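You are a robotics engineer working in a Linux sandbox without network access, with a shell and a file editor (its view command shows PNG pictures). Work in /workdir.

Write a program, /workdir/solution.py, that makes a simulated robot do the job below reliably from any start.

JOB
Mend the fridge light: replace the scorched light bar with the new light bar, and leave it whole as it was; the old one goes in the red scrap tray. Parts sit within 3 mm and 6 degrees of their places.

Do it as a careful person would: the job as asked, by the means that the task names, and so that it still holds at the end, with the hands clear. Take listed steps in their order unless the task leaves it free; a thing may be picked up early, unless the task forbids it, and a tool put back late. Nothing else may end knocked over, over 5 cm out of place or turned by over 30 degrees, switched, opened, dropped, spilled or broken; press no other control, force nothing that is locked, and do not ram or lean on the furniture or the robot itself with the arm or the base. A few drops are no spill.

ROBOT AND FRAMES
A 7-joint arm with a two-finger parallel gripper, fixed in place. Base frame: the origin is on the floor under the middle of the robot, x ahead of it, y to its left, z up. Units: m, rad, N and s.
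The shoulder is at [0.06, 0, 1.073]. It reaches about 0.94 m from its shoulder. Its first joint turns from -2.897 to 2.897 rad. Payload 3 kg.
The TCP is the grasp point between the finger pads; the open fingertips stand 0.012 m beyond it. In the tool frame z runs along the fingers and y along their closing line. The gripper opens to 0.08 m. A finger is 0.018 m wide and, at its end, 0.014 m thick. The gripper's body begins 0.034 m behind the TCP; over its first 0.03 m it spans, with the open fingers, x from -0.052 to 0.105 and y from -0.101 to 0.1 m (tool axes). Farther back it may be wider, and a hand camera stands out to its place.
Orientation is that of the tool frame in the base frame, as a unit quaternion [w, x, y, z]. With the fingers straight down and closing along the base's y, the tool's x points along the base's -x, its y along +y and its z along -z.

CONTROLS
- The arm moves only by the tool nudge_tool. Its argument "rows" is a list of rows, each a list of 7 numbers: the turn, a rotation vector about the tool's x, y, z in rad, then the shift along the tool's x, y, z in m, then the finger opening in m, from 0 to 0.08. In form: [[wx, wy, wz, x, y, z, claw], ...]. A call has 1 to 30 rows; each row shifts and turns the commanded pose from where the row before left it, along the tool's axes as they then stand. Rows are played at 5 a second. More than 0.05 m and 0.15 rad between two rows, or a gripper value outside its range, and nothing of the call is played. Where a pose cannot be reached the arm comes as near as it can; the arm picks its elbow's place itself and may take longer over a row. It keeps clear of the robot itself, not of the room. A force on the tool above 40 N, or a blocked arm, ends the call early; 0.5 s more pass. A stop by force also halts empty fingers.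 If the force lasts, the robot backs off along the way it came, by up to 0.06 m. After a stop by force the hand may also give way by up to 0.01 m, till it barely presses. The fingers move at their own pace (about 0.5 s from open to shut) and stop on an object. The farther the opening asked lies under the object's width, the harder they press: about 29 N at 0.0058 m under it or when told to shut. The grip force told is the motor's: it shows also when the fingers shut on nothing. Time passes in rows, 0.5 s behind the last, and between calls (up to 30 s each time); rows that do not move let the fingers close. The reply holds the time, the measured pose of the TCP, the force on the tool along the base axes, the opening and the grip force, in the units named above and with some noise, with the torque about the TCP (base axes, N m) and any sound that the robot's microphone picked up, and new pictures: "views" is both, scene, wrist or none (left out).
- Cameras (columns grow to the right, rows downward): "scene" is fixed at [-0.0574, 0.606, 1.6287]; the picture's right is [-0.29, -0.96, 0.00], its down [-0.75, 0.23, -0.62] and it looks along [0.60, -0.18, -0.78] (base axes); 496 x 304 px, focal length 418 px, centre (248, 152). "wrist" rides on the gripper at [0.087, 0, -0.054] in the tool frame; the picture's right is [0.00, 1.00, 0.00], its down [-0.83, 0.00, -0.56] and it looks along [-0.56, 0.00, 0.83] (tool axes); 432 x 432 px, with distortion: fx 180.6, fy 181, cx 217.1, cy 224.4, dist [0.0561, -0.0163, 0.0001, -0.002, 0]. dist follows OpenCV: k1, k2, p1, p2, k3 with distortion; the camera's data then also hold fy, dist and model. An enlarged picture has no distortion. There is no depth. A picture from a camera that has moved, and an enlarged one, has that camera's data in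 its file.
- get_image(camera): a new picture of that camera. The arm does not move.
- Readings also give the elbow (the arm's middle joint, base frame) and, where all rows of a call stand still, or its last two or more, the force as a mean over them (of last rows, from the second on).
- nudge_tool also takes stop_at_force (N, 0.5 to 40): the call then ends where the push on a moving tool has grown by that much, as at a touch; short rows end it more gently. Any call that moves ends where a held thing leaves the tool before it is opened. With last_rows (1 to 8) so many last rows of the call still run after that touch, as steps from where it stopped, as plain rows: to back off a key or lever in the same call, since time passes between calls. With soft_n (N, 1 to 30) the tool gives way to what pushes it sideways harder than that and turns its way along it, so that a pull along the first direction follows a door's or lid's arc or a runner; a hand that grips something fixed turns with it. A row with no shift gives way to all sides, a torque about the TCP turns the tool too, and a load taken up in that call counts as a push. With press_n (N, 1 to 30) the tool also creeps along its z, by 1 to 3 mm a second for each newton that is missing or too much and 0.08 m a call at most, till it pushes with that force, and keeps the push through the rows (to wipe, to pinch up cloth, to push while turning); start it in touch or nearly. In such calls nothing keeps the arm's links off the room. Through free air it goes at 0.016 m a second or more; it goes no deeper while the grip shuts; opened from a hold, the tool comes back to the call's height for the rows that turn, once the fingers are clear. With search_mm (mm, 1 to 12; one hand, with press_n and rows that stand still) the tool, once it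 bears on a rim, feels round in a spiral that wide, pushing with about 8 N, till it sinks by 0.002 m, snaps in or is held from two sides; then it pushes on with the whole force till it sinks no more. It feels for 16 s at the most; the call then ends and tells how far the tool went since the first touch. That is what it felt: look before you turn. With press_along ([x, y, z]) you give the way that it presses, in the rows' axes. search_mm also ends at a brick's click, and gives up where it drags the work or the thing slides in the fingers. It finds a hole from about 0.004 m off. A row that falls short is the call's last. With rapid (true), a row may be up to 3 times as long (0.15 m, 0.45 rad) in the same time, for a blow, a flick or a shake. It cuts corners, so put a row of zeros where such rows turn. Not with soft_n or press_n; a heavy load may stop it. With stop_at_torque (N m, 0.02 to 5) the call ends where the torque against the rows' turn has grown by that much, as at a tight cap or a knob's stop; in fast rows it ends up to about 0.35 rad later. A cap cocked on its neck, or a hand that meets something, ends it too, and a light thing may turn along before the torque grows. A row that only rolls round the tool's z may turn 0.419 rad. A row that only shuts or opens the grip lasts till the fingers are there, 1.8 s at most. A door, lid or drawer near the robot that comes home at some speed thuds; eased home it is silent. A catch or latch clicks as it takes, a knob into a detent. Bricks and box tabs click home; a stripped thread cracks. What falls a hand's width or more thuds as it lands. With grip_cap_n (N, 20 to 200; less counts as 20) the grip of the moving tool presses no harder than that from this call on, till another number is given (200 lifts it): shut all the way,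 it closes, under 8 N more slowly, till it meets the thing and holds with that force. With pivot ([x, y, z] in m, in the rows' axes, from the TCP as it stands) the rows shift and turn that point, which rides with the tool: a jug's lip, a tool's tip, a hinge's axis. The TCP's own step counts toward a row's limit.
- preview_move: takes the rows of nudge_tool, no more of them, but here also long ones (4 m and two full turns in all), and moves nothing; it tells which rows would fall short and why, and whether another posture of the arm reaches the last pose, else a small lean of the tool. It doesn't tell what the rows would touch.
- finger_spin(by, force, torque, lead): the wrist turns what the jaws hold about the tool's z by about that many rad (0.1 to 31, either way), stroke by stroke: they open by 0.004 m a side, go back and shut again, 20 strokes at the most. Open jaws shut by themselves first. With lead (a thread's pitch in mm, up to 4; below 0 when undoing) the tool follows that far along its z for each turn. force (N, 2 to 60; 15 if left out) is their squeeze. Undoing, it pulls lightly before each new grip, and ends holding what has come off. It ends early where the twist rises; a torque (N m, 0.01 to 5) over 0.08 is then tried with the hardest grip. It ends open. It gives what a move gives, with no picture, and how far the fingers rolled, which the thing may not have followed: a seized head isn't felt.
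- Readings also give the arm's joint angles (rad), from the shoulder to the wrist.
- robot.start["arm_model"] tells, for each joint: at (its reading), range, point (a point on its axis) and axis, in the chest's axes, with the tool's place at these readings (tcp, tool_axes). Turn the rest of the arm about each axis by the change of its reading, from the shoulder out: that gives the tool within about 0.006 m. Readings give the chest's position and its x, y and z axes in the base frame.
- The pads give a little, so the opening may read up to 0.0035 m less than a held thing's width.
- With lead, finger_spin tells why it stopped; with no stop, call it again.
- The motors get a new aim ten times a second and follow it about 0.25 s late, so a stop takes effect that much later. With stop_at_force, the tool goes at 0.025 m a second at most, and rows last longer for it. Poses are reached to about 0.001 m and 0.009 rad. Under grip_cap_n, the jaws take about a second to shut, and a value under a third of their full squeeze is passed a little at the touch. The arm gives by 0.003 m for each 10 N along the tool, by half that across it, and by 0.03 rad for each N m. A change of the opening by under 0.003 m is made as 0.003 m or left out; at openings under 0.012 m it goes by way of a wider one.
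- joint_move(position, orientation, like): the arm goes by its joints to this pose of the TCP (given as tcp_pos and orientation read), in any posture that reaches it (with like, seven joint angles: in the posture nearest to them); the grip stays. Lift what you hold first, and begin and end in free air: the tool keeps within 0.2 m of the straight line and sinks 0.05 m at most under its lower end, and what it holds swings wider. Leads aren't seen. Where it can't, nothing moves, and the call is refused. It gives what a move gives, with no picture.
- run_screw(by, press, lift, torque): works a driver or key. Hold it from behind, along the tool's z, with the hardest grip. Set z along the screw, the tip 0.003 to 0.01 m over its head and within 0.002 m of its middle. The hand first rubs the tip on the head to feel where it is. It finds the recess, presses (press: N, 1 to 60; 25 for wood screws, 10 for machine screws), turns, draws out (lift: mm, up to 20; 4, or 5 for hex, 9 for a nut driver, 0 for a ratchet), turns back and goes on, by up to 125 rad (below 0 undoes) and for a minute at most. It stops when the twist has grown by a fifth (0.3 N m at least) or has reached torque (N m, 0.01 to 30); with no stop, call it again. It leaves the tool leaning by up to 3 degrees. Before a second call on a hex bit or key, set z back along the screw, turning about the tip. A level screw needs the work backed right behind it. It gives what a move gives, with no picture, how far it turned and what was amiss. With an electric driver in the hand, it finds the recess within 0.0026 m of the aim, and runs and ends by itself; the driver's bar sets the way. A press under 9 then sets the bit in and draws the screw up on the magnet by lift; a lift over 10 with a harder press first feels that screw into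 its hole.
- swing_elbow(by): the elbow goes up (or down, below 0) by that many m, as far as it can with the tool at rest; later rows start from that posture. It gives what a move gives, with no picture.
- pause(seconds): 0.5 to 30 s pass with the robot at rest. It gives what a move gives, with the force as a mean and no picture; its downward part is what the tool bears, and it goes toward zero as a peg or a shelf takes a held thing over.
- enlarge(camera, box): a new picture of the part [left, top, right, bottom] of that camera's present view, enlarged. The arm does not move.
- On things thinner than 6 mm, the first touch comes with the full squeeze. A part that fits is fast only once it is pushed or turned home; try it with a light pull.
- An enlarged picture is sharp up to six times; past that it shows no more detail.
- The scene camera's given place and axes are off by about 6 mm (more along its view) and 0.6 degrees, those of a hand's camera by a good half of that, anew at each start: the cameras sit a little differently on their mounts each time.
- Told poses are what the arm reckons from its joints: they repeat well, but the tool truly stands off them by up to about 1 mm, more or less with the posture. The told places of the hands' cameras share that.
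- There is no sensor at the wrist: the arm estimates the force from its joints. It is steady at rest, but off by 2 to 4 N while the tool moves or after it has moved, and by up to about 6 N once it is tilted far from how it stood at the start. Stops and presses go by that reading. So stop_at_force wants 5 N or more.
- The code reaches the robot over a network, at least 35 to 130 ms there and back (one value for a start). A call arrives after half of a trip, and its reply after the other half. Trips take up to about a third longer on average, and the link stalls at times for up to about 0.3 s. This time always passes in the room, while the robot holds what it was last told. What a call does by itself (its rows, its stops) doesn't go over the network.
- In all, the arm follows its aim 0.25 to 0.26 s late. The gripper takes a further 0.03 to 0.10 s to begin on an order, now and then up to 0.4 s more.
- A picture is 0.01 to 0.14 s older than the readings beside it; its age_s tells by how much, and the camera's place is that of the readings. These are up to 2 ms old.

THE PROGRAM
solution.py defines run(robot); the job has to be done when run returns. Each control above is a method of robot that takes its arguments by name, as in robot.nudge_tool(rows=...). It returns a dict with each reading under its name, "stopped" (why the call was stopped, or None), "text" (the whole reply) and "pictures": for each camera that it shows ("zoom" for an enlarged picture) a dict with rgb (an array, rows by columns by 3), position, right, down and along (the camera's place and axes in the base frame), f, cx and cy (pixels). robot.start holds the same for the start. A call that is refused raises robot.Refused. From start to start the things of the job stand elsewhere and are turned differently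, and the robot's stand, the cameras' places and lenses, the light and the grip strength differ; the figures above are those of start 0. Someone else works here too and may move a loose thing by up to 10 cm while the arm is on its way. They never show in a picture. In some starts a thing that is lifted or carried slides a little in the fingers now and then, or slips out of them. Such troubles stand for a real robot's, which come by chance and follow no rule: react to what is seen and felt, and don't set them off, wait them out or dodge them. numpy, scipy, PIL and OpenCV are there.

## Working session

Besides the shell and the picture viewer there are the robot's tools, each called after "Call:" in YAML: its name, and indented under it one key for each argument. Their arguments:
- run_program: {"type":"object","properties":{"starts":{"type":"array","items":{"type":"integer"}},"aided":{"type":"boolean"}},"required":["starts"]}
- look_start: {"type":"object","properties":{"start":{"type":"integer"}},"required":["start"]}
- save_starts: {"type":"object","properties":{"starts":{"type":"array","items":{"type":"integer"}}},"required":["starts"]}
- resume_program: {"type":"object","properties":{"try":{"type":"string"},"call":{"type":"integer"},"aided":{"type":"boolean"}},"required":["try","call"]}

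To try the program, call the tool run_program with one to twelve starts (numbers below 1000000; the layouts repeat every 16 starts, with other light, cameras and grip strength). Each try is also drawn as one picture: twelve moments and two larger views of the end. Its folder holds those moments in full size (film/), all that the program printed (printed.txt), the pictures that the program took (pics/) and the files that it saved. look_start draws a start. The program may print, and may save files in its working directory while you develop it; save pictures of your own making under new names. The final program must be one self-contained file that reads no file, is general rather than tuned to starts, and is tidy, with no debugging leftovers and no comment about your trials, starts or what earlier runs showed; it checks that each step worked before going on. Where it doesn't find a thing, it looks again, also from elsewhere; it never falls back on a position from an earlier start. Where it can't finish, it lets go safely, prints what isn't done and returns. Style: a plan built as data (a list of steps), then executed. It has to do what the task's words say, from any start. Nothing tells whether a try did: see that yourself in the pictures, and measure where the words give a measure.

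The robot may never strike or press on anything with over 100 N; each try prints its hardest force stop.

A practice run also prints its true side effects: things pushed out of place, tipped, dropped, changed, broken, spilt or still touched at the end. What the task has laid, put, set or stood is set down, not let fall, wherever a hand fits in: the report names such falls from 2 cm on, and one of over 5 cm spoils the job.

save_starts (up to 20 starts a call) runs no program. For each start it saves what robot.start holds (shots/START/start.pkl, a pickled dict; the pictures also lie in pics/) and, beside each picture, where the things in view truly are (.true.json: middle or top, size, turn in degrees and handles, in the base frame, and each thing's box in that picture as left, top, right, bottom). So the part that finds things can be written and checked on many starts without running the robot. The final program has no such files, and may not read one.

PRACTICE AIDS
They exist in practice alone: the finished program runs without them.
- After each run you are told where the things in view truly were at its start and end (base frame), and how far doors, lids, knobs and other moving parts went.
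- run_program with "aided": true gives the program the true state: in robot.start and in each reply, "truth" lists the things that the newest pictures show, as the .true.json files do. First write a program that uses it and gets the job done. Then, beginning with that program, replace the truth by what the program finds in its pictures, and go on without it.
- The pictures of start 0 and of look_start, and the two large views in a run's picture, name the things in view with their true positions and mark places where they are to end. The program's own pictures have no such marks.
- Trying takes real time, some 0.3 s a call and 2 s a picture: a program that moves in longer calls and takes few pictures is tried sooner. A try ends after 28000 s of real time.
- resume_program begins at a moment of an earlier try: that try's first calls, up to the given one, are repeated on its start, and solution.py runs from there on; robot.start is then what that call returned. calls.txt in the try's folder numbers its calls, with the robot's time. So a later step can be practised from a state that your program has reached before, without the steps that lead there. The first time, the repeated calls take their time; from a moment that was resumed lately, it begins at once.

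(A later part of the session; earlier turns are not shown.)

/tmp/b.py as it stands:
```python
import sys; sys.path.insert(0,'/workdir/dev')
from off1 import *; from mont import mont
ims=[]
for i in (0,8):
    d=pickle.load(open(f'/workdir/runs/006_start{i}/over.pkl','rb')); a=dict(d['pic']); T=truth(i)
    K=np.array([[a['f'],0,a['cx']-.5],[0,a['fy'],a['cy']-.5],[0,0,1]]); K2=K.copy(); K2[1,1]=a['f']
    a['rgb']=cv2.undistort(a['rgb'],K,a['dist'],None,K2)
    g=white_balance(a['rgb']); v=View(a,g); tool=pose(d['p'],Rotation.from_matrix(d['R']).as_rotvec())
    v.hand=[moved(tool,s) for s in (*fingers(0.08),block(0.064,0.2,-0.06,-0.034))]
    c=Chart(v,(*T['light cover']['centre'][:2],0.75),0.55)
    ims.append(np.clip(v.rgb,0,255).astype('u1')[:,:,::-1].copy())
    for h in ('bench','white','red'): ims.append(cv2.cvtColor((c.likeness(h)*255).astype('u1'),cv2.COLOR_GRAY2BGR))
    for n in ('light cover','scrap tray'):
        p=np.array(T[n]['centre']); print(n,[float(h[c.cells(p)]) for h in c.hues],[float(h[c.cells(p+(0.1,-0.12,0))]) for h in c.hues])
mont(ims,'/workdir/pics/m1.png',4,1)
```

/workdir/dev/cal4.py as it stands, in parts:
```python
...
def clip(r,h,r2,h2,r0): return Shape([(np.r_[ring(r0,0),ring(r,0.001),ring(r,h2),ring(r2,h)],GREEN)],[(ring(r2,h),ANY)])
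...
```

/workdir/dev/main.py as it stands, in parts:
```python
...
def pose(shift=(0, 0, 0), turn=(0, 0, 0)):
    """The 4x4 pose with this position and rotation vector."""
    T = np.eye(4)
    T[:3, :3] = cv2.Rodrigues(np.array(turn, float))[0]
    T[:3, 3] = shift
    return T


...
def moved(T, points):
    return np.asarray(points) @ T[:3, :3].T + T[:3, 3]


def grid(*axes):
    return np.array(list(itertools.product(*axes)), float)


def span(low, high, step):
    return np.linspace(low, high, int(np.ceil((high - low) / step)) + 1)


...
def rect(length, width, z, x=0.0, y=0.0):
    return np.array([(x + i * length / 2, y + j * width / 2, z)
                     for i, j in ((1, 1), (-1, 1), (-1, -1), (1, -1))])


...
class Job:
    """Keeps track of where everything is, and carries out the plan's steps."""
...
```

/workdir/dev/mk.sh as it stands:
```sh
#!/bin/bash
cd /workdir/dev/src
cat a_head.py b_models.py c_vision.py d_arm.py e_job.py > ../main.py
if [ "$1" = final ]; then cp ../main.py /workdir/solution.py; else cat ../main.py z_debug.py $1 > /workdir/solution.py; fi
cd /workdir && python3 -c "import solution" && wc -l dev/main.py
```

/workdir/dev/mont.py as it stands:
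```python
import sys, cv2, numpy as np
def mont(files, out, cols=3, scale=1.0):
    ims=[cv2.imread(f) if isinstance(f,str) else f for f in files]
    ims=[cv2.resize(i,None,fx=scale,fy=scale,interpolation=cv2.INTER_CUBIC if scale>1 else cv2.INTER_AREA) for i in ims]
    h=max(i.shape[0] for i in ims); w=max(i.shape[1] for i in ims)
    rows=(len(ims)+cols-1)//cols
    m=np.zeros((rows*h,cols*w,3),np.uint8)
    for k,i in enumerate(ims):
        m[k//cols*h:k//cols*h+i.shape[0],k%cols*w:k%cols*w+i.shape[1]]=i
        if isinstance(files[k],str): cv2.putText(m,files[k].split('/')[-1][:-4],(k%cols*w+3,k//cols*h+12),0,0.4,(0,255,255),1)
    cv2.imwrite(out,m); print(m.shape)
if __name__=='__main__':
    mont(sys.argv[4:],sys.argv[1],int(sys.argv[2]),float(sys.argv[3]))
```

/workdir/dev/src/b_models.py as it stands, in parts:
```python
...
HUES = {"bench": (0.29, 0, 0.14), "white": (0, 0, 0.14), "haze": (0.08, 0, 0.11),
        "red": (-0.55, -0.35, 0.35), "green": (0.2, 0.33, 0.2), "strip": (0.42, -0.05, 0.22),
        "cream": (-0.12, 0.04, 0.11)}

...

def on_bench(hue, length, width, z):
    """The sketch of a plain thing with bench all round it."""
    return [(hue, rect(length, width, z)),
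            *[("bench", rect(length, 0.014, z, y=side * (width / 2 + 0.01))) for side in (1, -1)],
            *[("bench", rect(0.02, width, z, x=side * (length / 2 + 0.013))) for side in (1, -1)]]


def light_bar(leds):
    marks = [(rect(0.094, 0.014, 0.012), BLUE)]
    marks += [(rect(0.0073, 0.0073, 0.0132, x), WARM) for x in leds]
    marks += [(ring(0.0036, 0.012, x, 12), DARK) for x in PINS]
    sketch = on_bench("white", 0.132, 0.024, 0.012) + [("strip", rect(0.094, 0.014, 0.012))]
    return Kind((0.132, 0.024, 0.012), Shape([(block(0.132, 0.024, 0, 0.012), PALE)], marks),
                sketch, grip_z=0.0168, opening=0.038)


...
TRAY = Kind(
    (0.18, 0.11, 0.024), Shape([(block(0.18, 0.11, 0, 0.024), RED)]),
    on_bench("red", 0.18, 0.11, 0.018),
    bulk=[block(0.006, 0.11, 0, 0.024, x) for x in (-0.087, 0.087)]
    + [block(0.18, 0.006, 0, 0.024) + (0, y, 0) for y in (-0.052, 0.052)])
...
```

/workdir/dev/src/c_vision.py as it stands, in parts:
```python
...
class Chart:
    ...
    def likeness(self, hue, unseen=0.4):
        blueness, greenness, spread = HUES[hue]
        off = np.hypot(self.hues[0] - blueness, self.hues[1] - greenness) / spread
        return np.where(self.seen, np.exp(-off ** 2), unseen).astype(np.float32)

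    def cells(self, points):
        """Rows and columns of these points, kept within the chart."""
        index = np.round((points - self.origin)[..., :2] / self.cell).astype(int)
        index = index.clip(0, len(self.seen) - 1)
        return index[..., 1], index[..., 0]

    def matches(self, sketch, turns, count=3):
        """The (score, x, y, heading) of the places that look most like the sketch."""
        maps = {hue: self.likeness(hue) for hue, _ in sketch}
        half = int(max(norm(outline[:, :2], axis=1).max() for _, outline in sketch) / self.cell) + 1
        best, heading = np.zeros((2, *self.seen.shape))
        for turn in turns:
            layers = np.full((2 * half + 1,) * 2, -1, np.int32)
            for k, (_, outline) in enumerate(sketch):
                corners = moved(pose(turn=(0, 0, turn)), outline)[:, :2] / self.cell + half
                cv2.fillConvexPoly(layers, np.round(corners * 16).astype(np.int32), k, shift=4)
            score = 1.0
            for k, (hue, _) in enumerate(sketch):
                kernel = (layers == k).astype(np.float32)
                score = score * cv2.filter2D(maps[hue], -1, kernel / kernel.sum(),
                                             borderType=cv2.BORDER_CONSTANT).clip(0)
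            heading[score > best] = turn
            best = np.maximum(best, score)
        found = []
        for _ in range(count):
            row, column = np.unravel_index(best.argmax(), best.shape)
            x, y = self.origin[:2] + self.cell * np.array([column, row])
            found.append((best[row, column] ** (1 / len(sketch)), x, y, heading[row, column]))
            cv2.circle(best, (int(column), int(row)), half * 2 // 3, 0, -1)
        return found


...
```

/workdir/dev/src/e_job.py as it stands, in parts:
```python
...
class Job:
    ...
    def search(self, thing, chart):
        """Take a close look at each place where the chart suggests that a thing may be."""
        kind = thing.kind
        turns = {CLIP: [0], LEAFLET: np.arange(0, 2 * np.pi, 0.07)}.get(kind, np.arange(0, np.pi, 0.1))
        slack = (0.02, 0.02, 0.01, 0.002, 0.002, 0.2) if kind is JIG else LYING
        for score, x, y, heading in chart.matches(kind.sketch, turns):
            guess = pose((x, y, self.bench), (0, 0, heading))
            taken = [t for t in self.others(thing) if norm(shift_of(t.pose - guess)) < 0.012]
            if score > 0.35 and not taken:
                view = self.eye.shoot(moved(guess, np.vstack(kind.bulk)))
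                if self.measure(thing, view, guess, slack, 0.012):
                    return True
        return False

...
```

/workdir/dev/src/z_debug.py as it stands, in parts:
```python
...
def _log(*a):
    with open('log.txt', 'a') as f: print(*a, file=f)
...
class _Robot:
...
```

View /workdir/pics/m1.png

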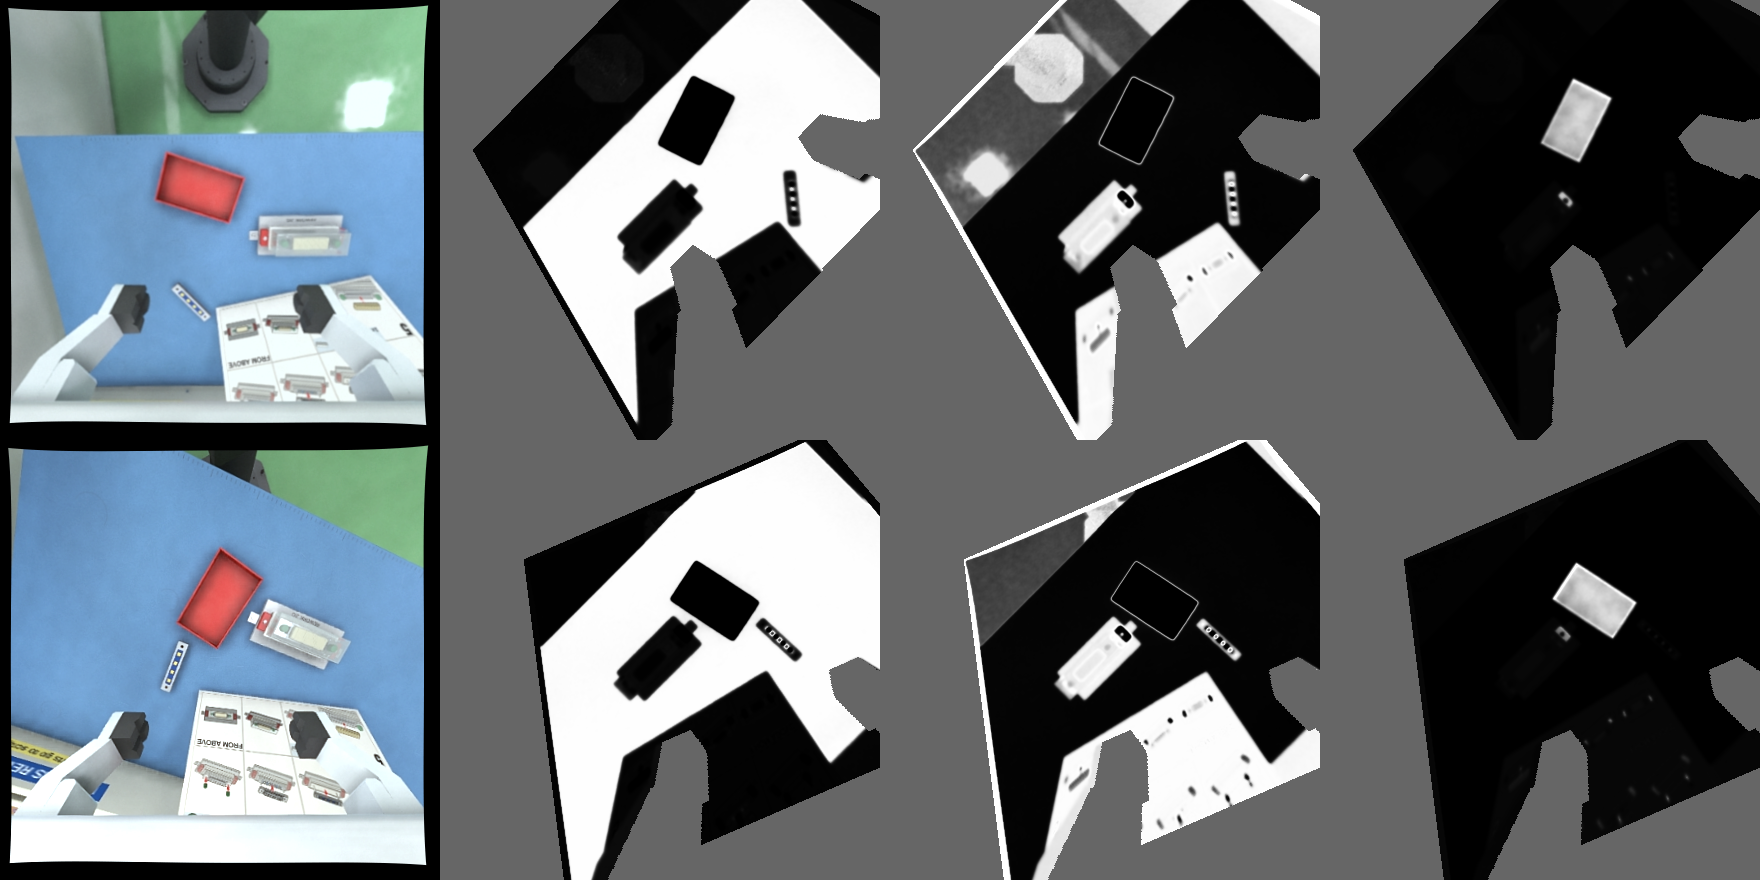

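```bash
cd /workdir; cat >> /tmp/b.py <<'E'
m=c.matches(TRAY.sketch,np.arange(0,np.pi,0.1))[0]; print(m)
G=pose((*m[1:3],0),(0,0,m[3]))
for hue,o in TRAY.sketch:
    pts=grid(span(o[:,0].min(),o[:,0].max(),.002),span(o[:,1].min(),o[:,1].max(),.002),[0])
    print(hue,c.likeness(hue)[c.cells(moved(G,pts))].mean())
l=np.full((21,21),-1,np.int32); cv2.fillConvexPoly(l,np.array([[3,3],[10,3],[10,8],[3,8]],np.int32)*16,2,shift=4); print(l[:11,:13])
E
python3 /tmp/b.py | tail -18
```

```text
(880, 1760, 3)
(np.float64(0.7295008225051445), np.float64(0.266), np.float64(0.476), np.float64(0.6000000000000001))
red 0.774752
bench 0.6514405
bench 0.74819654
bench 0.6941733
bench 0.80454886
[[-1 -1 -1 -1 -1 -1 -1 -1 -1 -1 -1 -1 -1]
 [-1 -1 -1 -1 -1 -1 -1 -1 -1 -1 -1 -1 -1]
 [-1 -1 -1 -1 -1 -1 -1 -1 -1 -1 -1 -1 -1]
 [-1 -1 -1  2  2  2  2  2  2  2  2 -1 -1]
 [-1 -1 -1  2  2  2  2  2  2  2  2 -1 -1]
 [-1 -1 -1  2  2  2  2  2  2  2  2 -1 -1]
 [-1 -1 -1  2  2  2  2  2  2  2  2 -1 -1]
 [-1 -1 -1  2  2  2  2  2  2  2  2 -1 -1]
 [-1 -1 -1  2  2  2  2  2  2  2  2 -1 -1]
 [-1 -1 -1 -1 -1 -1 -1 -1 -1 -1 -1 -1 -1]
 [-1 -1 -1 -1 -1 -1 -1 -1 -1 -1 -1 -1 -1]]
```

```bash
cd /workdir; python3 - <<'E'
s=open('dev/src/b_models.py').read()
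a=s.index('def on_bench'); b=s.index('def light_bar')
s=s[:a]+'''def on_bench(hue, length, width, z):
    """The sketch of a plain thing, seen at about the height z, with bench all round it."""
    off = 0.009 + 0.6 * z
    return [(hue, rect(length, width, z)),
            *[("bench", rect(length, 0.012, z, y=side * (width / 2 + off))) for side in (1, -1)],
            *[("bench", rect(0.012, width, z, x=side * (length / 2 + off))) for side in (1, -1)]]


'''+s[b:]
s=s.replace('''    sketch = on_bench("white", 0.132, 0.024, 0.012) + [("strip", rect(0.094, 0.014, 0.012))]
''','').replace("                sketch, grip_z=0.0168",'                on_bench("white", 0.132, 0.024, 0.008), grip_z=0.0168')
s=s.replace(''' "strip": (0.42, -0.05, 0.22),
        "cream"''',''' "cream"''').replace('"red": (-0.55, -0.35, 0.35)','"red": (-0.48, -0.29, 0.3)')
open('dev/src/b_models.py','w').write(s)
s=open('dev/src/c_vision.py').read()
s=s.replace('''                score = score * cv2.filter2D(maps[hue], -1, kernel / kernel.sum(),
                                             borderType=cv2.BORDER_CONSTANT).clip(0)
''','''                share = cv2.filter2D(maps[hue], -1, kernel / kernel.sum(),
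                                     borderType=cv2.BORDER_CONSTANT).clip(0)
                score = score * (np.sqrt(share) if hue == "bench" else share ** 2)
''').replace("best[row, column] ** (1 / len(sketch))","best[row, column]")
open('dev/src/c_vision.py','w').write(s)
s=open('dev/src/e_job.py').read()
s=s.replace("score > 0.35","score > 0.04")
open('dev/src/e_job.py','w').write(s)
E
dev/mk.sh; python3 dev/off1.py
```

```text
1032 dev/main.py
0 [0.959 1.015 1.043]
   light cover [0.57  0.195 0.146] err [-0.011  0.   ] 0.04 fit 0.68 [-0.004  0.003] 0.0 1.8s
   scrap tray [0.709 0.084 0.082] err [-0.002  0.003] -0.04 fit 0.88 [-0.002  0.001] -0.01 1.5s
   new light bar [0.367 0.204 0.159] err [ 0.006 -0.003] 0.02 fit 0.72 [ 0.005 -0.002] -0.01 2.4s
1 [0.988 0.97  0.964]
   light cover [0.502 0.241 0.17 ] err [-0.007 -0.004] 0.04 fit 0.89 [ 0.001 -0.   ] 0.01 1.6s
   scrap tray [0.476 0.128 0.089] err [-0.001  0.005] 0.02 fit 0.89 [0.003 0.004] 0.01 1.6s
   new light bar [0.326 0.198 0.171] err [-0.001 -0.   ] 0.01 fit 0.84 [ 0.    -0.001] 0.01 2.2s
2 [1.168 1.28  1.364]
   light cover [0.563 0.193 0.13 ] err [-0.014 -0.004] 0.04 fit 0.91 [-0.006 -0.001] 0.01 1.5s
   scrap tray [0.763 0.089 0.088] err [-0.002  0.002] -0.05 fit 1.0 [-0.004  0.002] 0.01 1.5s
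   new light bar [0.322 0.315 0.201] err [0.002 0.007] 0.03 fit 0.67 [0.001 0.004] -0.0 2.3s
4 [1.131 1.151 1.19 ]
   light cover [0.541 0.176 0.109] err [-0.    -0.004] 0.04 fit 0.89 [0.006 0.001] -0.0 1.7s
   scrap tray [0.701 0.088 0.074] err [-0.    -0.002] -0.05 fit 1.0 [-0.001 -0.003] 0.0 1.7s
   new light bar [0.41  0.281 0.202] err [ 0.    -0.001] 0.03 fit 0.71 [ 0.001 -0.   ] 0.0 2.5s
6 [1.091 1.086 1.089]
   light cover [0.545 0.174 0.134] err [-0.007  0.   ] 0.04 fit 0.91 [-0.     0.002] -0.0 1.6s
   scrap tray [0.745 0.093 0.087] err [0.001 0.001] -0.05 fit 1.0 [0. 0.] -0.01 1.6s
   new light bar [0.263 0.19  0.171] err [0.001 0.   ] -0.04 fit 0.74 [ 0.001 -0.   ] -0.01 2.4s
7 [1.047 1.078 1.089]
   light cover [0.567 0.162 0.13 ] err [-0.007  0.004] -0.06 fit 0.91 [-0.001  0.002] 0.0 1.8s
   scrap tray [0.774 0.092 0.09 ] err [0.002 0.001] -0.02 fit 1.0 [0.    0.002] -0.0 1.7s
   new light bar [0.363 0.27  0.179] err [-0.     0.003] -0.0 fit 0.82 [-0.001  0.003] -0.0 2.2s
8 [1.149 1.31  1.402]
   light cover [0.573 0.172 0.124] err [-0.005 -0.005] -0.06 fit 0.92 [ 0.001 -0.006] -0.0 1.7s
   scrap tray [0.71  0.087 0.08 ] err [0.007 0.004] 0.02 fit 1.0 [0.006 0.003] 0.01 1.6s
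   new light bar [0.267 0.187 0.177] err [-0.003 -0.001] 0.05 fit 0.63 [-0.006 -0.002] 0.02 2.4s
   leaflet [0.592 0.378 0.349] err [-0.009 -0.004] -0.0 fit 0.84 [-0.    -0.007] -0.0 4.6s
9 [1.128 1.205 1.273]
   light cover [0.416 0.193 0.138] err [-0.007  0.   ] 0.04 fit 0.85 [-0.002  0.003] 0.0 1.7s
   scrap tray [0.795 0.094 0.086] err [ 0.002 -0.003] 0.02 fit 1.0 [ 0.004 -0.005] 0.0 1.5s
   new light bar [0.456 0.18  0.165] err [-0.005 -0.001] -0.0 fit 0.76 [-0.004 -0.001] 0.0 2.3s
```

Call:
run_program:
  starts: [5]
  aided: true

```text
start 5: the program ran to its end; ended at 69 s after 51 calls; force stops 0; side effects: none; picture: runs/007_start5/film.png
truly, at the start (base frame, m): new light bar middle [0.424, 0.517, 0.746], turned -80.0 degrees; reflector middle [0.272, 0.626, 0.792], turned -45.0 degrees; diffuser middle [0.272, 0.626, 0.802], turned -45.0 degrees; push clip middle [0.233, 0.665, 0.804], turned -45.0 degrees; push clip middle [0.312, 0.586, 0.804], turned -45.0 degrees; light cover middle [0.272, 0.626, 0.795], turned -45.0 degrees; scorched light bar middle [0.272, 0.626, 0.78], turned -45.0 degrees; red scrap tray top [0.296, 0.381, 0.744], turned -48.0 degrees; scrap tray middle [0.296, 0.381, 0.752], turned -48.0 degrees
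truly, at the end (base frame, m): new light bar middle [0.424, 0.517, 0.746], turned -80.0 degrees; reflector middle [0.272, 0.626, 0.792], turned -45.0 degrees; diffuser middle [0.272, 0.626, 0.802], turned -45.0 degrees; push clip middle [0.233, 0.665, 0.804], turned -45.0 degrees; push clip middle [0.312, 0.586, 0.804], turned -45.0 degrees; light cover middle [0.272, 0.626, 0.795], turned -45.0 degrees; red scrap tray top [0.296, 0.381, 0.744], turned -48.0 degrees; scrap tray middle [0.296, 0.381, 0.752], turned -48.0 degrees
Stopped: could not find the cover.
Not done: take the cover off; take the diffuser out; pull the first clip; pull the second clip; lift the reflector off; lay the scorched bar in the scrap tray; set the new bar on the pins; put the reflector back; push the second clip home; push the first clip home; put the diffuser back; snap the cover on.
calls 51 pics 35 ['could not find the cover']
```

```bash
cd /workdir; cat > dev/lg.sh <<'E'
#!/bin/bash
# log without the truth lists
sed -E "s/(pic \[[^]]*\]).*/\1/; s/\{'stop_at_force': ([0-9]+)\}/saf\1/; s/ 'hardest force stop[^']*'//" runs/$1/log.txt
E
chmod +x dev/lg.sh; dev/lg.sh 007_start5 | head -60 | cut -c1-230; ls runs/007_start5/fit/*.jpg | head -9 | xargs python3 dev/mont.py pics/m1.png 4 1
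```

```text
hunt (cpu 0.0)
  #1 t2.8 n11  at 359.6 404.8 1100.3 | -2 0 -2206  err 0.5 -0.1 0.3 | -1 -2 2  F [0.7, -1.1, -0.1] w80.0/80 g0 q7 0.02  
  #2 pic [0, 0, 432, 432]
    matches bench [[0.544, 0.262, 0.628, 2.4], [0.168, 0.484, 0.788, 2.3], [0.143, 0.332, 0.571, 3.0]]
  #3 pic [242, 141, 360, 259]
    fit JIG sup 0.73  at 267.4 623.3 740.9 | 1 -0 2348  moved -7.3 -0.2 0.9 | 0 -1 -52
hunt (cpu 1.7)
  #4 t5.8 n3  at 133.4 -114.4 359.6 | 3 -1 -1235  err 0.1 0.1 -0.4 | 3 1 -3  F [0.3, -1.3, -0.4] w80.0/80 g0 q7 0.01  
  #5 pic [0, 0, 432, 432]
    matches bench [[0.676, 0.293, 0.38, 2.3], [0.07, 0.371, 0.345, 3.1], [0.066, 0.748, 0.725, 1.0]]
  #6 pic [132, 50, 260, 178]
    fit TRAY sup 1.00  at 191.0 -155.9 -1.6 | 1 1 3093  moved 0.1 4.1 -1.6 | 1 -0 -1
    matches bench [[0.353, 0.418, 0.513, 1.7], [0.202, 0.211, 0.703, 1.0], [0.155, 0.316, 0.578, 1.1]]
  #7 pic [141, 163, 213, 235]
    fit NEW_BAR sup 0.87  at 185.0 28.9 -0.3 | -0 0 2533  moved -1.3 0.7 -0.3 | 0 0 39
    matches white [[0.38, 0.381, 0.855, 6.02], [0.242, 0.271, 0.57, 5.6], [0.206, 0.428, 0.683, 0.63]]
  #8 pic [174, 241, 354, 421]
    fit LEAFLET sup 0.40  at -109.9 240.0 -0.0 | -0 0 177  moved -22.3 9.0 -0.0 | 0 0 -354
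  #9 pic [96, 135, 352, 391]
    fit LEAFLET sup 0.05  at 31.0 -40.5 -0.0 | -0 -0 54  moved -9.6 -4.8 -0.0 | -0 -0 -57
  #10 pic [160, 179, 378, 397]
    fit LEAFLET sup 0.05  at 75.1 174.7 -0.0 | -0 0 1480  moved 18.7 -2.2 -0.0 | 0 0 56
calibrate (cpu 10.7)
  #11 t21.5 n29  at -0.6 0.5 126.0 | 3 -1 1501  err 0.5 0.6 1.0 | 1 -3 1  F [0.4, -0.4, 0.1] w80.0/80 g0 q7 -2.57  
  #12 pic [0, 0, 432, 432]
  #13 t27.1 n24  at -0.9 0.7 125.7 | 4 -3 -1498  err -0.8 -0.9 -0.3 | 4 0 2  F [0.4, -1.2, -1.1] w80.0/80 g0 q7 0.15  
  #14 pic [0, 0, 432, 432]
  #15 t30.2 n12  at 0.5 -0.3 125.6 | -2 6 2  err 0.5 -0.3 -0.1 | -2 6 2  F [0.5, -1.8, -0.4] w80.0/80 g0 q7 -1.22  
  #16 pic [43, 0, 389, 346]
  #17 t32.1 n6 saf6 at -0.6 0.2 96.4 | 3 -3 -1  err -0.6 0.2 -0.2 | 3 -3 -1  F [0.6, -0.4, -0.8] w20.6/20 g0 q7 -1.22  
  #18 t34.3 n12 saf6 at -0.5 0.3 87.7 | 2 -4 -1  err -0.5 0.3 14.1 | 2 -4 -1  F [0.3, -1.0, -0.3] w20.6/20 g0 q7 -1.23 stopped in row 8: the force on the tool changed by as much as was asked; the commanded pos 
  #19 t35.6 n1  at 0.6 -0.1 124.9 | -4 0 2  err 0.6 -0.1 -0.1 | -4 0 2  F [0.3, -1.3, -1.2] w79.6/80 g0 q7 -1.22  
   correction -0.4 1.6 1.2 | -6 -4 -3 jig 271.9 625.8 740.0 | 0 0 -791
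move cover bench (cpu 11.0)
find cover (cpu 11.0)
  #20 t36.6 n1  at -0.6 -0.0 125.8 | 2 5 -2  err -0.6 -0.0 0.0 | 2 5 -2  F [0.2, -1.4, -1.3] w79.6/80 g0 q7 -1.22  
  #21 pic [95, 52, 343, 300]
    fit JIG sup 0.98  at 0.3 0.2 -0.0 | -0 -0 0  moved 0.3 0.2 -0.0 | -0 -0 0
    fit COVER sup 0.20  at -0.1 0.3 33.8 | -0 -0 1  moved 0.2 0.5 -0.2 | -0 -0 1
hunt (cpu 11.2)
  #22 t40.6 n16  at 44.3 -89.0 359.2 | -0 -5 -1111  err -0.6 0.1 -0.8 | 2 -4 -5  F [-0.1, -0.1, -1.0] w79.6/80 g0 q7 -0.00  
  #23 pic [0, 0, 432, 432]
    matches bench [[0.241, 0.234, 0.651, 1.6], [0.199, 0.302, 0.596, 1.6], [0.089, 0.419, 0.496, 1.6]]
  #24 pic [191, 153, 279, 241]
    fit COVER sup 0.02  at -40.3 -4.0 0.0 | -0 -0 2467  moved 0.5 -6.7 0.0 | -0 -0 76
  #25 pic [153, 139, 245, 231]
    fit COVER sup 0.07  at 41.8 5.2 0.0 | 0 -0 2441  moved 3.7 -3.6 0.0 | 0 -0 51
  #26 pic [77, 108, 179, 210]
    fit COVER sup 0.19  at 195.1 11.9 -0.0 | -0 0 2530  moved -0.4 1.4 -0.0 | 0 0 140
  #27 t44.9 n8  at -137.8 -92.1 301.0 | -2 4 -855  err -0.0 -0.6 1.0 | -3 3 1  F [0.1, -1.7, 0.4] w79.6/80 g0 q7 -0.06  
  #28 pic [0, 0, 432, 432]
    matches bench [[0.27, 0.309, 0.583, 0.0], [0.222, 0.252, 0.636, 1.6], [0.101, 0.187, 0.678, 0.2]]
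  #29 pic [11, 45, 155, 189]
    fit COVER sup 0.05  at 62.4 -2.4 -0.0 | -0 0 886  moved 5.1 -3.6 -0.0 | -0 0 95
  #30 pic [68, 84, 190, 206]
    fit COVER sup 0.04  at -21.7 -12.4 0.0 | 0 0 2479  moved -3.2 3.8 0.0 | 0 -0 89
  #31 pic [119, 114, 231, 226]
    fit COVER sup 0.04  at -90.9 -25.0 -0.0 | 0 0 953  moved 2.5 -6.2 -0.0 | 0 0 -37
  #32 t49.5 n9  at 154.7 54.3 301.5 | -2 4 -1354  err 0.2 -0.3 0.5 | -4 2 3  F [-1.1, -0.3, -1.9] w79.6/80 g0 q7 -0.12  
  #33 pic [0, 0, 432, 432]
(1296, 1728, 3)
```

View /workdir/pics/m1.png

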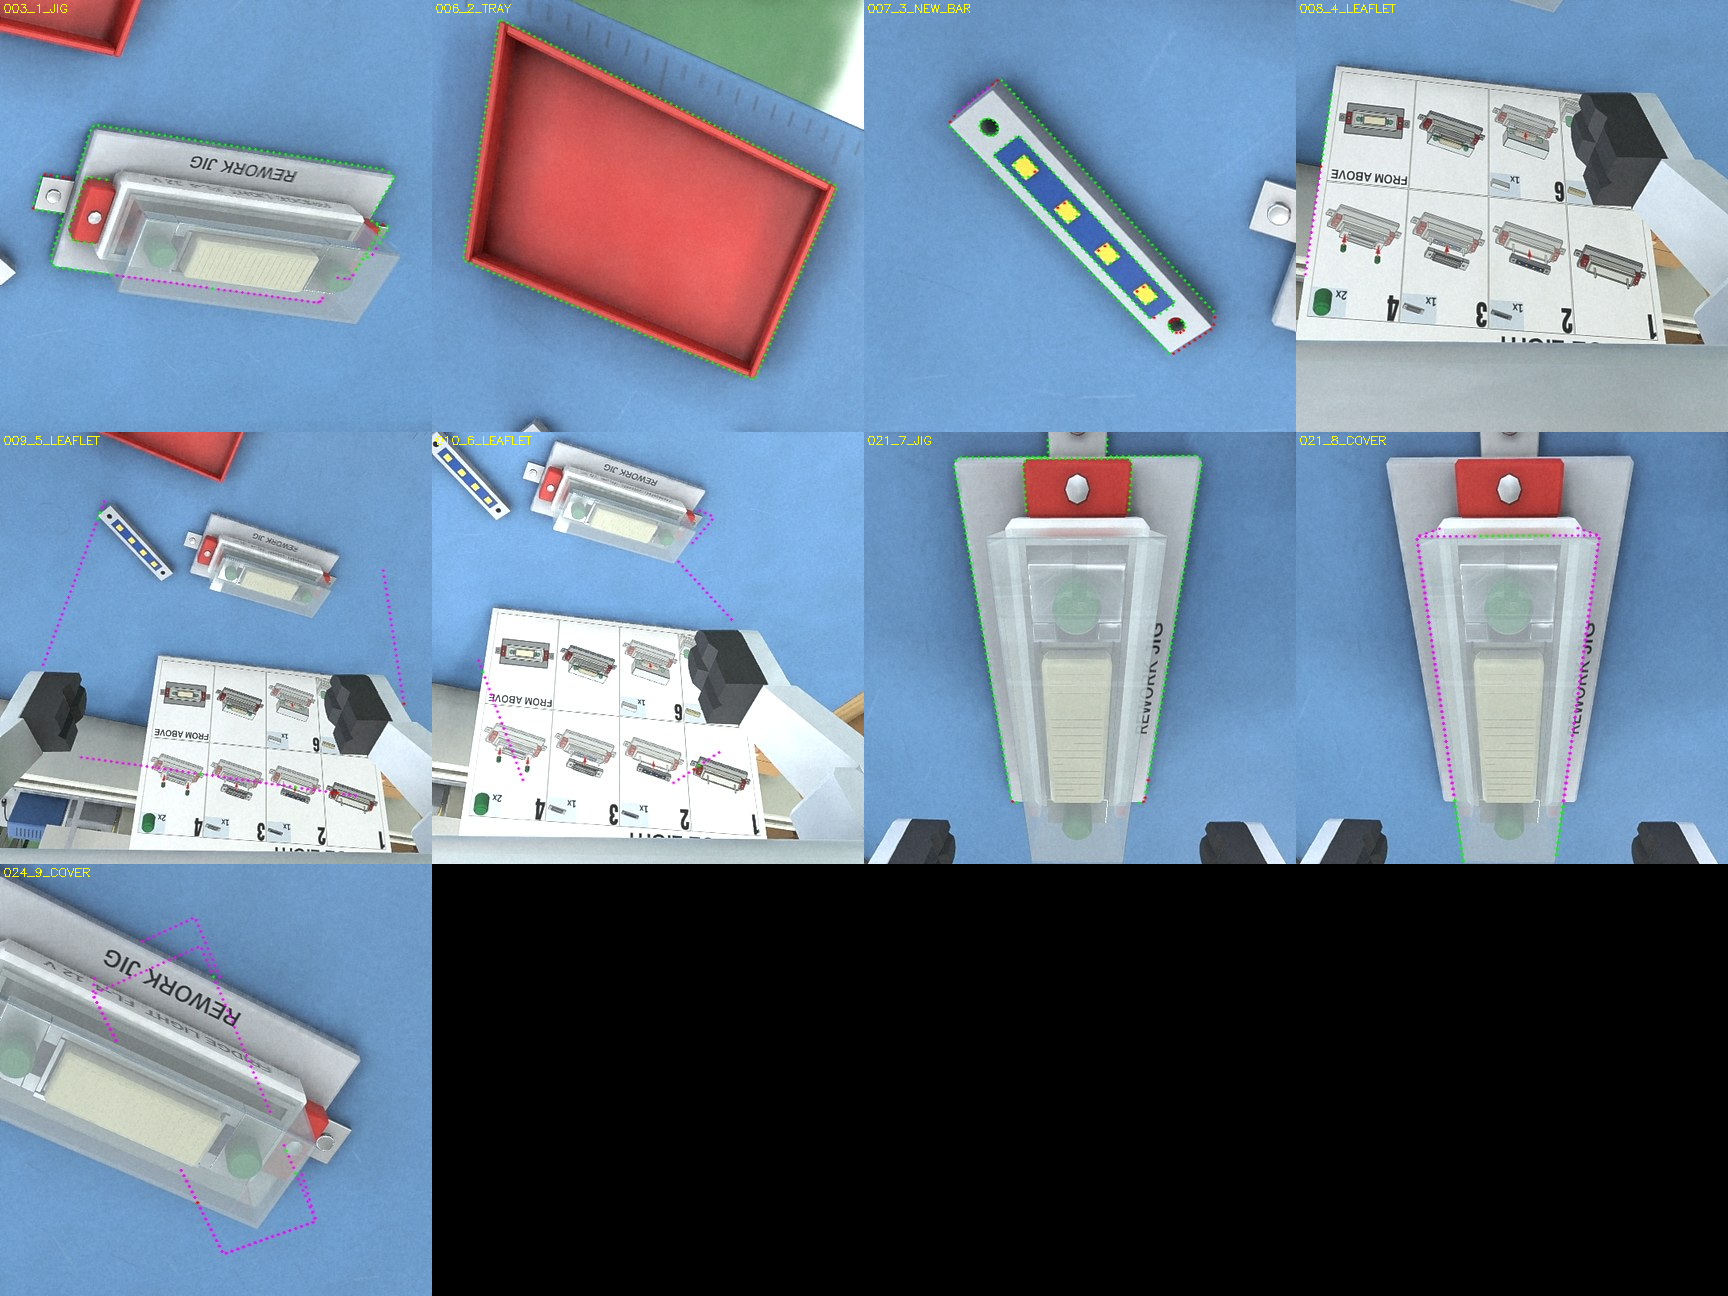

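```bash
cd /workdir; python3 dev/mont.py pics/m1.png 3 1.3 runs/007_start5/pics/01{2,4,6}_zoom.png; cat runs/007_start5/pics/012_zoom.json | tr -d ' \n'; echo; cat > dev/src/x_settle.py <<'E'

def run(robot):
    r = _Robot(robot); job = Job(r); arm = job.arm
    job.jig.pose = pose((0.272, 0.626, 0.74), (0, 0, -np.pi/4))
    def row(*rows, **kw):
        arm.reading = r.nudge_tool(rows=[list(map(float, x)) + [0.08] for x in rows], **kw)
    Z = [0]*6
    _log('creep')
    for k in range(3): row(Z)
    for k in range(2): arm.reading = r.pause(seconds=2)
    _log('x steps')
    for s in (1, -1):
        for k in range(5): row([0, 0, 0, s*0.0003, 0, 0])
    _log('y steps')
    for s in (1, -1):
        for k in range(4): row([0, 0, 0, 0, s*0.0003, 0])
    _log('yaw steps')
    for s in (1, -1):
        for k in range(4): row([0, 0, s*0.002, 0, 0, 0])
    _log('z')
    for s in (1, 1, -1, -1, 1, -1):
        row(*[[0, 0, 0, 0, 0, s*0.002]]*4)
    _log('z + wait')
    for s in (1, -1, 1, -1):
        row(*[[0, 0, 0, 0, 0, s*0.002]]*4, *[Z]*10)
    print(robot.nudge_tool(rows=[[0,0,0,0,0,0.005,0.02]]*9, stop_at_force=6)['stopped'])
E
dev/mk.sh x_settle.py
```

```text
{"position":[0.2408,0.3704,1.1539],"right":[-0.895,0.4461,-0.0016],"down":[0.3683,0.7409,0.5617],"along":[0.2518,0.5021,-0.8274],"f":366.6,"cx":114.5,"cy":93.0,"age_s":0.021}
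1032 dev/main.py[ WARN:0@0.023] global loadsave.cpp:275 findDecoder imread_('runs/007_start5/pics/014_zoom.png'): can't open/read file: check file path/integrity
[ WARN:0@0.023] global loadsave.cpp:275 findDecoder imread_('runs/007_start5/pics/016_zoom.png'): can't open/read file: check file path/integrity
Traceback (most recent call last):
  File "/workdir/dev/mont.py", line 13, in <module>
    mont(sys.argv[4:],sys.argv[1],int(sys.argv[2]),float(sys.argv[3]))
    ~~~~^^^^^^^^^^^^^^^^^^^^^^^^^^^^^^^^^^^^^^^^^^^^^^^^^^^^^^^^^^^^^^
  File "/workdir/dev/mont.py", line 4, in mont
    ims=[cv2.resize(i,None,fx=scale,fy=scale,interpolation=cv2.INTER_CUBIC if scale>1 else cv2.INTER_AREA) for i in ims]
         ~~~~~~~~~~^^^^^^^^^^^^^^^^^^^^^^^^^^^^^^^^^^^^^^^^^^^^^^^^^^^^^^^^^^^^^^^^^^^^^^^^^^^^^^^^^^^^^^^
cv2.error: OpenCV(4.12.0) /io/opencv/modules/imgproc/src/resize.cpp:4208: error: (-215:Assertion failed) !ssize.empty() in function 'resize'
```

View /workdir/pics/m1.png

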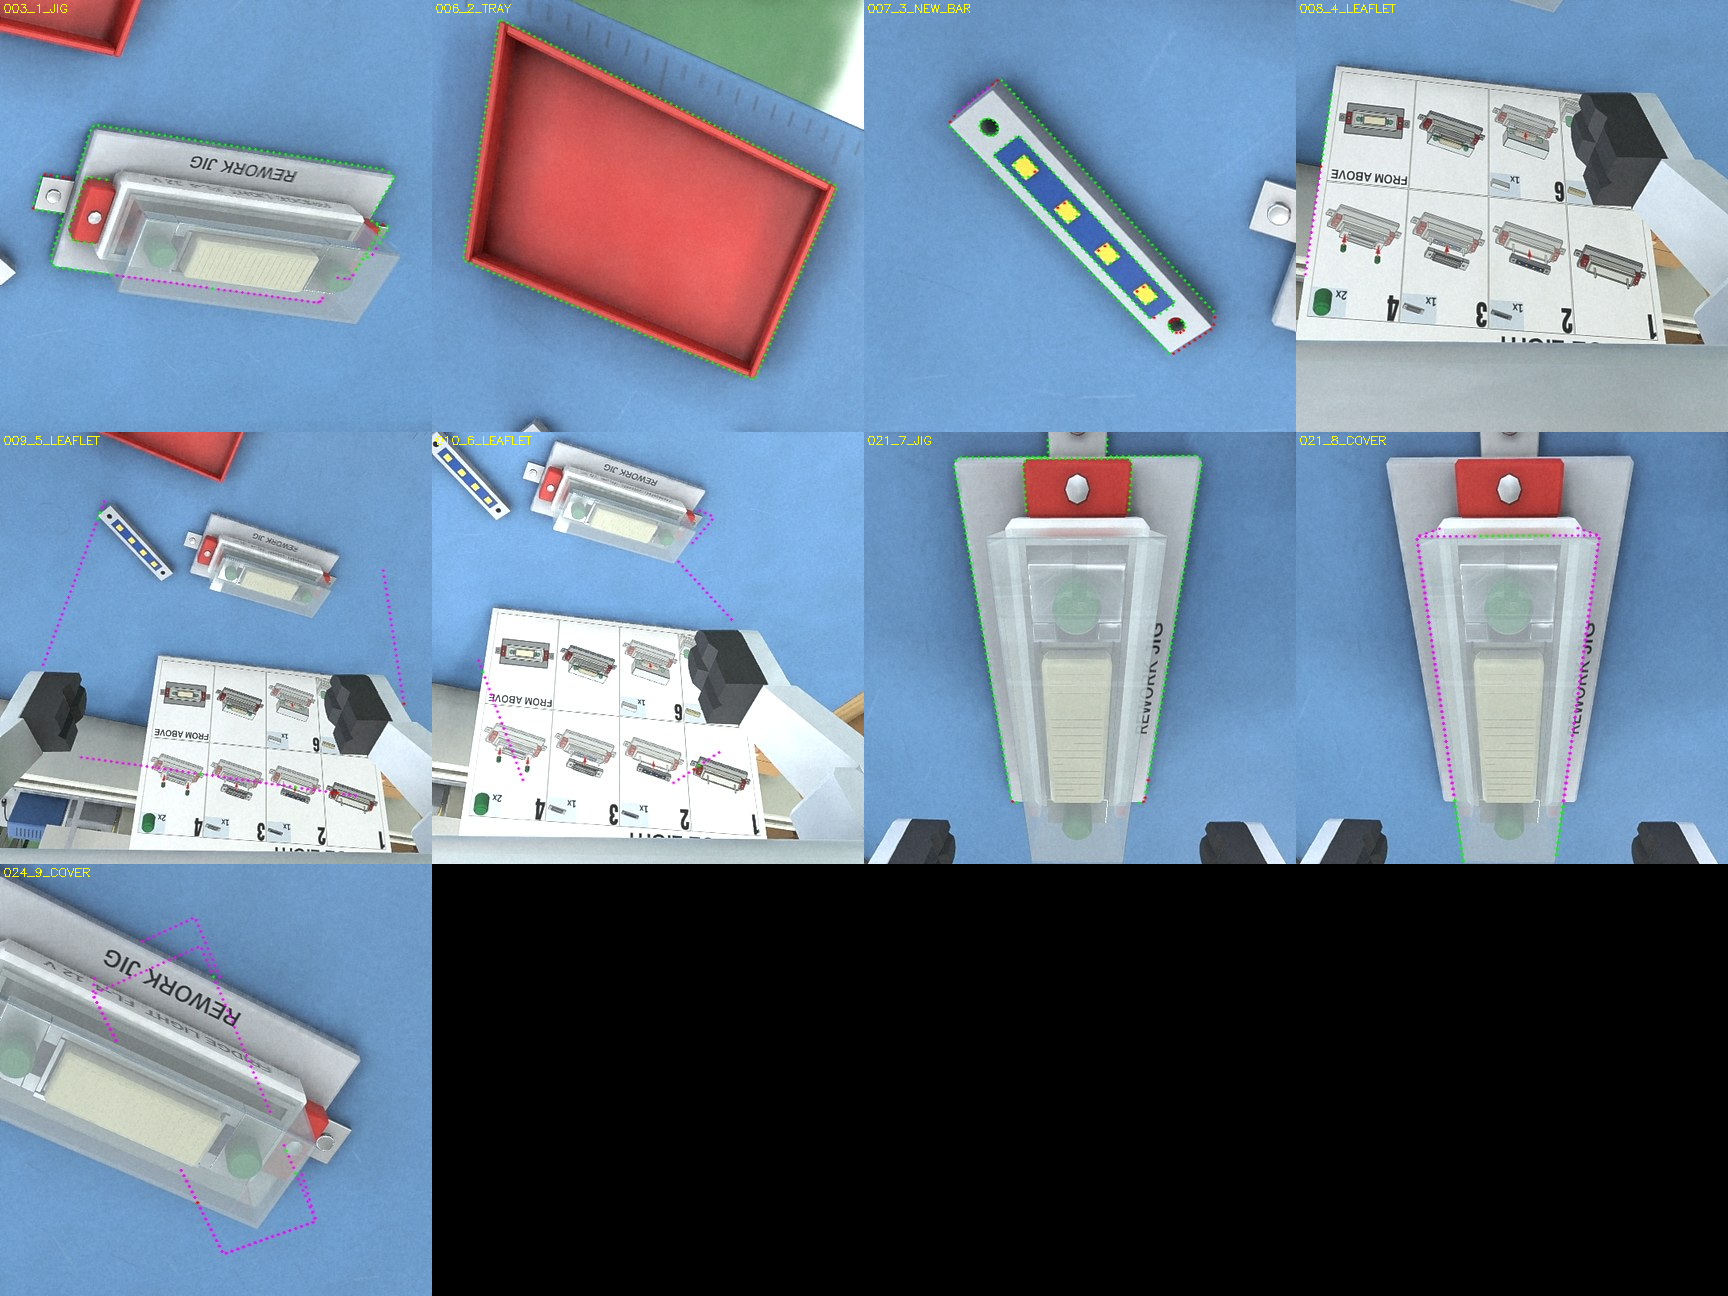

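Call:
resume_program:
  try: "007_start5"
  call: 15

```text
start 5: the program crashed; ended at 30 s after 0 calls; force stops 0; side effects: none; picture: runs/008_start5/film.png
truly, at the start (base frame, m): new light bar middle [0.424, 0.517, 0.746], turned -80.0 degrees; reflector middle [0.272, 0.626, 0.792], turned -45.0 degrees; diffuser middle [0.272, 0.626, 0.802], turned -45.0 degrees; push clip middle [0.233, 0.665, 0.804], turned -45.0 degrees; push clip middle [0.312, 0.586, 0.804], turned -45.0 degrees; light cover middle [0.272, 0.626, 0.795], turned -45.0 degrees; scorched light bar middle [0.272, 0.626, 0.78], turned -45.0 degrees; red scrap tray top [0.296, 0.381, 0.744], turned -48.0 degrees; scrap tray middle [0.296, 0.381, 0.752], turned -48.0 degrees
truly, at the end (base frame, m): new light bar middle [0.424, 0.517, 0.746], turned -80.0 degrees; reflector middle [0.272, 0.626, 0.792], turned -45.0 degrees; diffuser middle [0.272, 0.626, 0.802], turned -45.0 degrees; push clip middle [0.233, 0.665, 0.804], turned -45.0 degrees; push clip middle [0.312, 0.586, 0.804], turned -45.0 degrees; light cover middle [0.272, 0.626, 0.795], turned -45.0 degrees; scorched light bar middle [0.272, 0.626, 0.78], turned -45.0 degrees; scrap tray middle [0.296, 0.381, 0.752], turned -48.0 degrees; leaflet middle [0.404, 0.932, 0.873], turned -35.0 degrees
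Traceback (most recent call last):
  File "solution.py", line 1113, in run
    r = _Robot(robot); job = Job(r); arm = job.arm
                             ~~~^^^
  File "solution.py", line 1104, in _i
    def _i(self, robot): _init(self, robot); _D['job'] = self
                         ~~~~~^^^^^^^^^^^^^
  File "solution.py", line 606, in __init__
    self.eye = Eye(robot, self.arm)
               ~~~^^^^^^^^^^^^^^^^^
  File "solution.py", line 454, in __init__
    self.lens = robot.start["pictures"]["wrist"]
                ~~~~~~~~~~~~~~~~~~~~~~~^^^^^^^^^
KeyError: 'wrist'
```

```bash
cd /workdir; python3 dev/mont.py pics/m1.png 3 1.3 runs/007_start5/pics/00{8,9}_zoom.png runs/007_start5/pics/010_zoom.png; sed -i 's/r = _Robot(robot); job = Job(r); arm = job.arm/r = _Robot(robot); job = Job.__new__(Job); _D["job"] = job; print(list(r.start)); r.start = {**_pickle.load(open("\/workdir\/shots\/5\/start.pkl","rb")), **r.start}; job.arm = arm = Arm(r); job.jig = Thing("j", JIG)/' dev/src/x_settle.py; dev/mk.sh x_settle.py; ls runs/007_start5/pics | head -30 | tr '\n' ' '
```

```text
1032 dev/main.py
000_scene.json 000_scene.png 000_wrist.json 000_wrist.png 002_zoom.json 002_zoom.png 003_zoom.json 003_zoom.png 006_zoom.json 006_zoom.png 007_zoom.json 007_zoom.png 008_zoom.json 008_zoom.png 009_zoom.json 009_zoom.png 011_zoom.json 011_zoom.png 012_zoom.json 012_zoom.png 015_zoom.json 015_zoom.png 018_zoom.json 018_zoom.png 020_zoom.json 020_zoom.png 026_zoom.json 026_zoom.png 029_zoom.json 029_zoom.png [ WARN:0@0.029] global loadsave.cpp:275 findDecoder imread_('runs/007_start5/pics/010_zoom.png'): can't open/read file: check file path/integrity
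Traceback (most recent call last):
  File "/workdir/dev/mont.py", line 13, in <module>
    mont(sys.argv[4:],sys.argv[1],int(sys.argv[2]),float(sys.argv[3]))
    ~~~~^^^^^^^^^^^^^^^^^^^^^^^^^^^^^^^^^^^^^^^^^^^^^^^^^^^^^^^^^^^^^^
  File "/workdir/dev/mont.py", line 4, in mont
    ims=[cv2.resize(i,None,fx=scale,fy=scale,interpolation=cv2.INTER_CUBIC if scale>1 else cv2.INTER_AREA) for i in ims]
         ~~~~~~~~~~^^^^^^^^^^^^^^^^^^^^^^^^^^^^^^^^^^^^^^^^^^^^^^^^^^^^^^^^^^^^^^^^^^^^^^^^^^^^^^^^^^^^^^^
cv2.error: OpenCV(4.12.0) /io/opencv/modules/imgproc/src/resize.cpp:4208: error: (-215:Assertion failed) !ssize.empty() in function 'resize'
```

Call:
resume_program:
  try: "007_start5"
  call: 15

```text
start 5: the program ran to its end; ended at 82 s after 42 calls; force stops 0; side effects: rw cover is still touched; picture: runs/009_start5/film.png
truly, at the start (base frame, m): new light bar middle [0.424, 0.517, 0.746], turned -80.0 degrees; reflector middle [0.272, 0.626, 0.792], turned -45.0 degrees; diffuser middle [0.272, 0.626, 0.802], turned -45.0 degrees; push clip middle [0.233, 0.665, 0.804], turned -45.0 degrees; push clip middle [0.312, 0.586, 0.804], turned -45.0 degrees; light cover middle [0.272, 0.626, 0.795], turned -45.0 degrees; scorched light bar middle [0.272, 0.626, 0.78], turned -45.0 degrees; red scrap tray top [0.296, 0.381, 0.744], turned -48.0 degrees; scrap tray middle [0.296, 0.381, 0.752], turned -48.0 degrees
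truly, at the end (base frame, m): reflector middle [0.272, 0.626, 0.792], turned -45.0 degrees; diffuser middle [0.272, 0.626, 0.802], turned -45.0 degrees; push clip middle [0.233, 0.665, 0.804], turned -45.0 degrees; push clip middle [0.312, 0.586, 0.804], turned -45.0 degrees; light cover middle [0.272, 0.626, 0.795], turned -45.0 degrees; scorched light bar middle [0.272, 0.626, 0.78], turned -45.0 degrees; scrap tray middle [0.296, 0.381, 0.752], turned -48.0 degrees; leaflet middle [0.404, 0.932, 0.873], turned -35.0 degrees
['stopped', 'text', 't', 'tcp_pos', 'orientation', 'force', 'wrist_torque', 'width', 'grip_force', 'joint angles', 'elbow', "joints allow a turn about the tool's z of", 'chest position', 'chest axes', 'pictures', 'arm_model']
stopped in row 9: the force on the tool changed by as much as was asked; the commanded pose now lies on the row's line, as far along as the tool got
```

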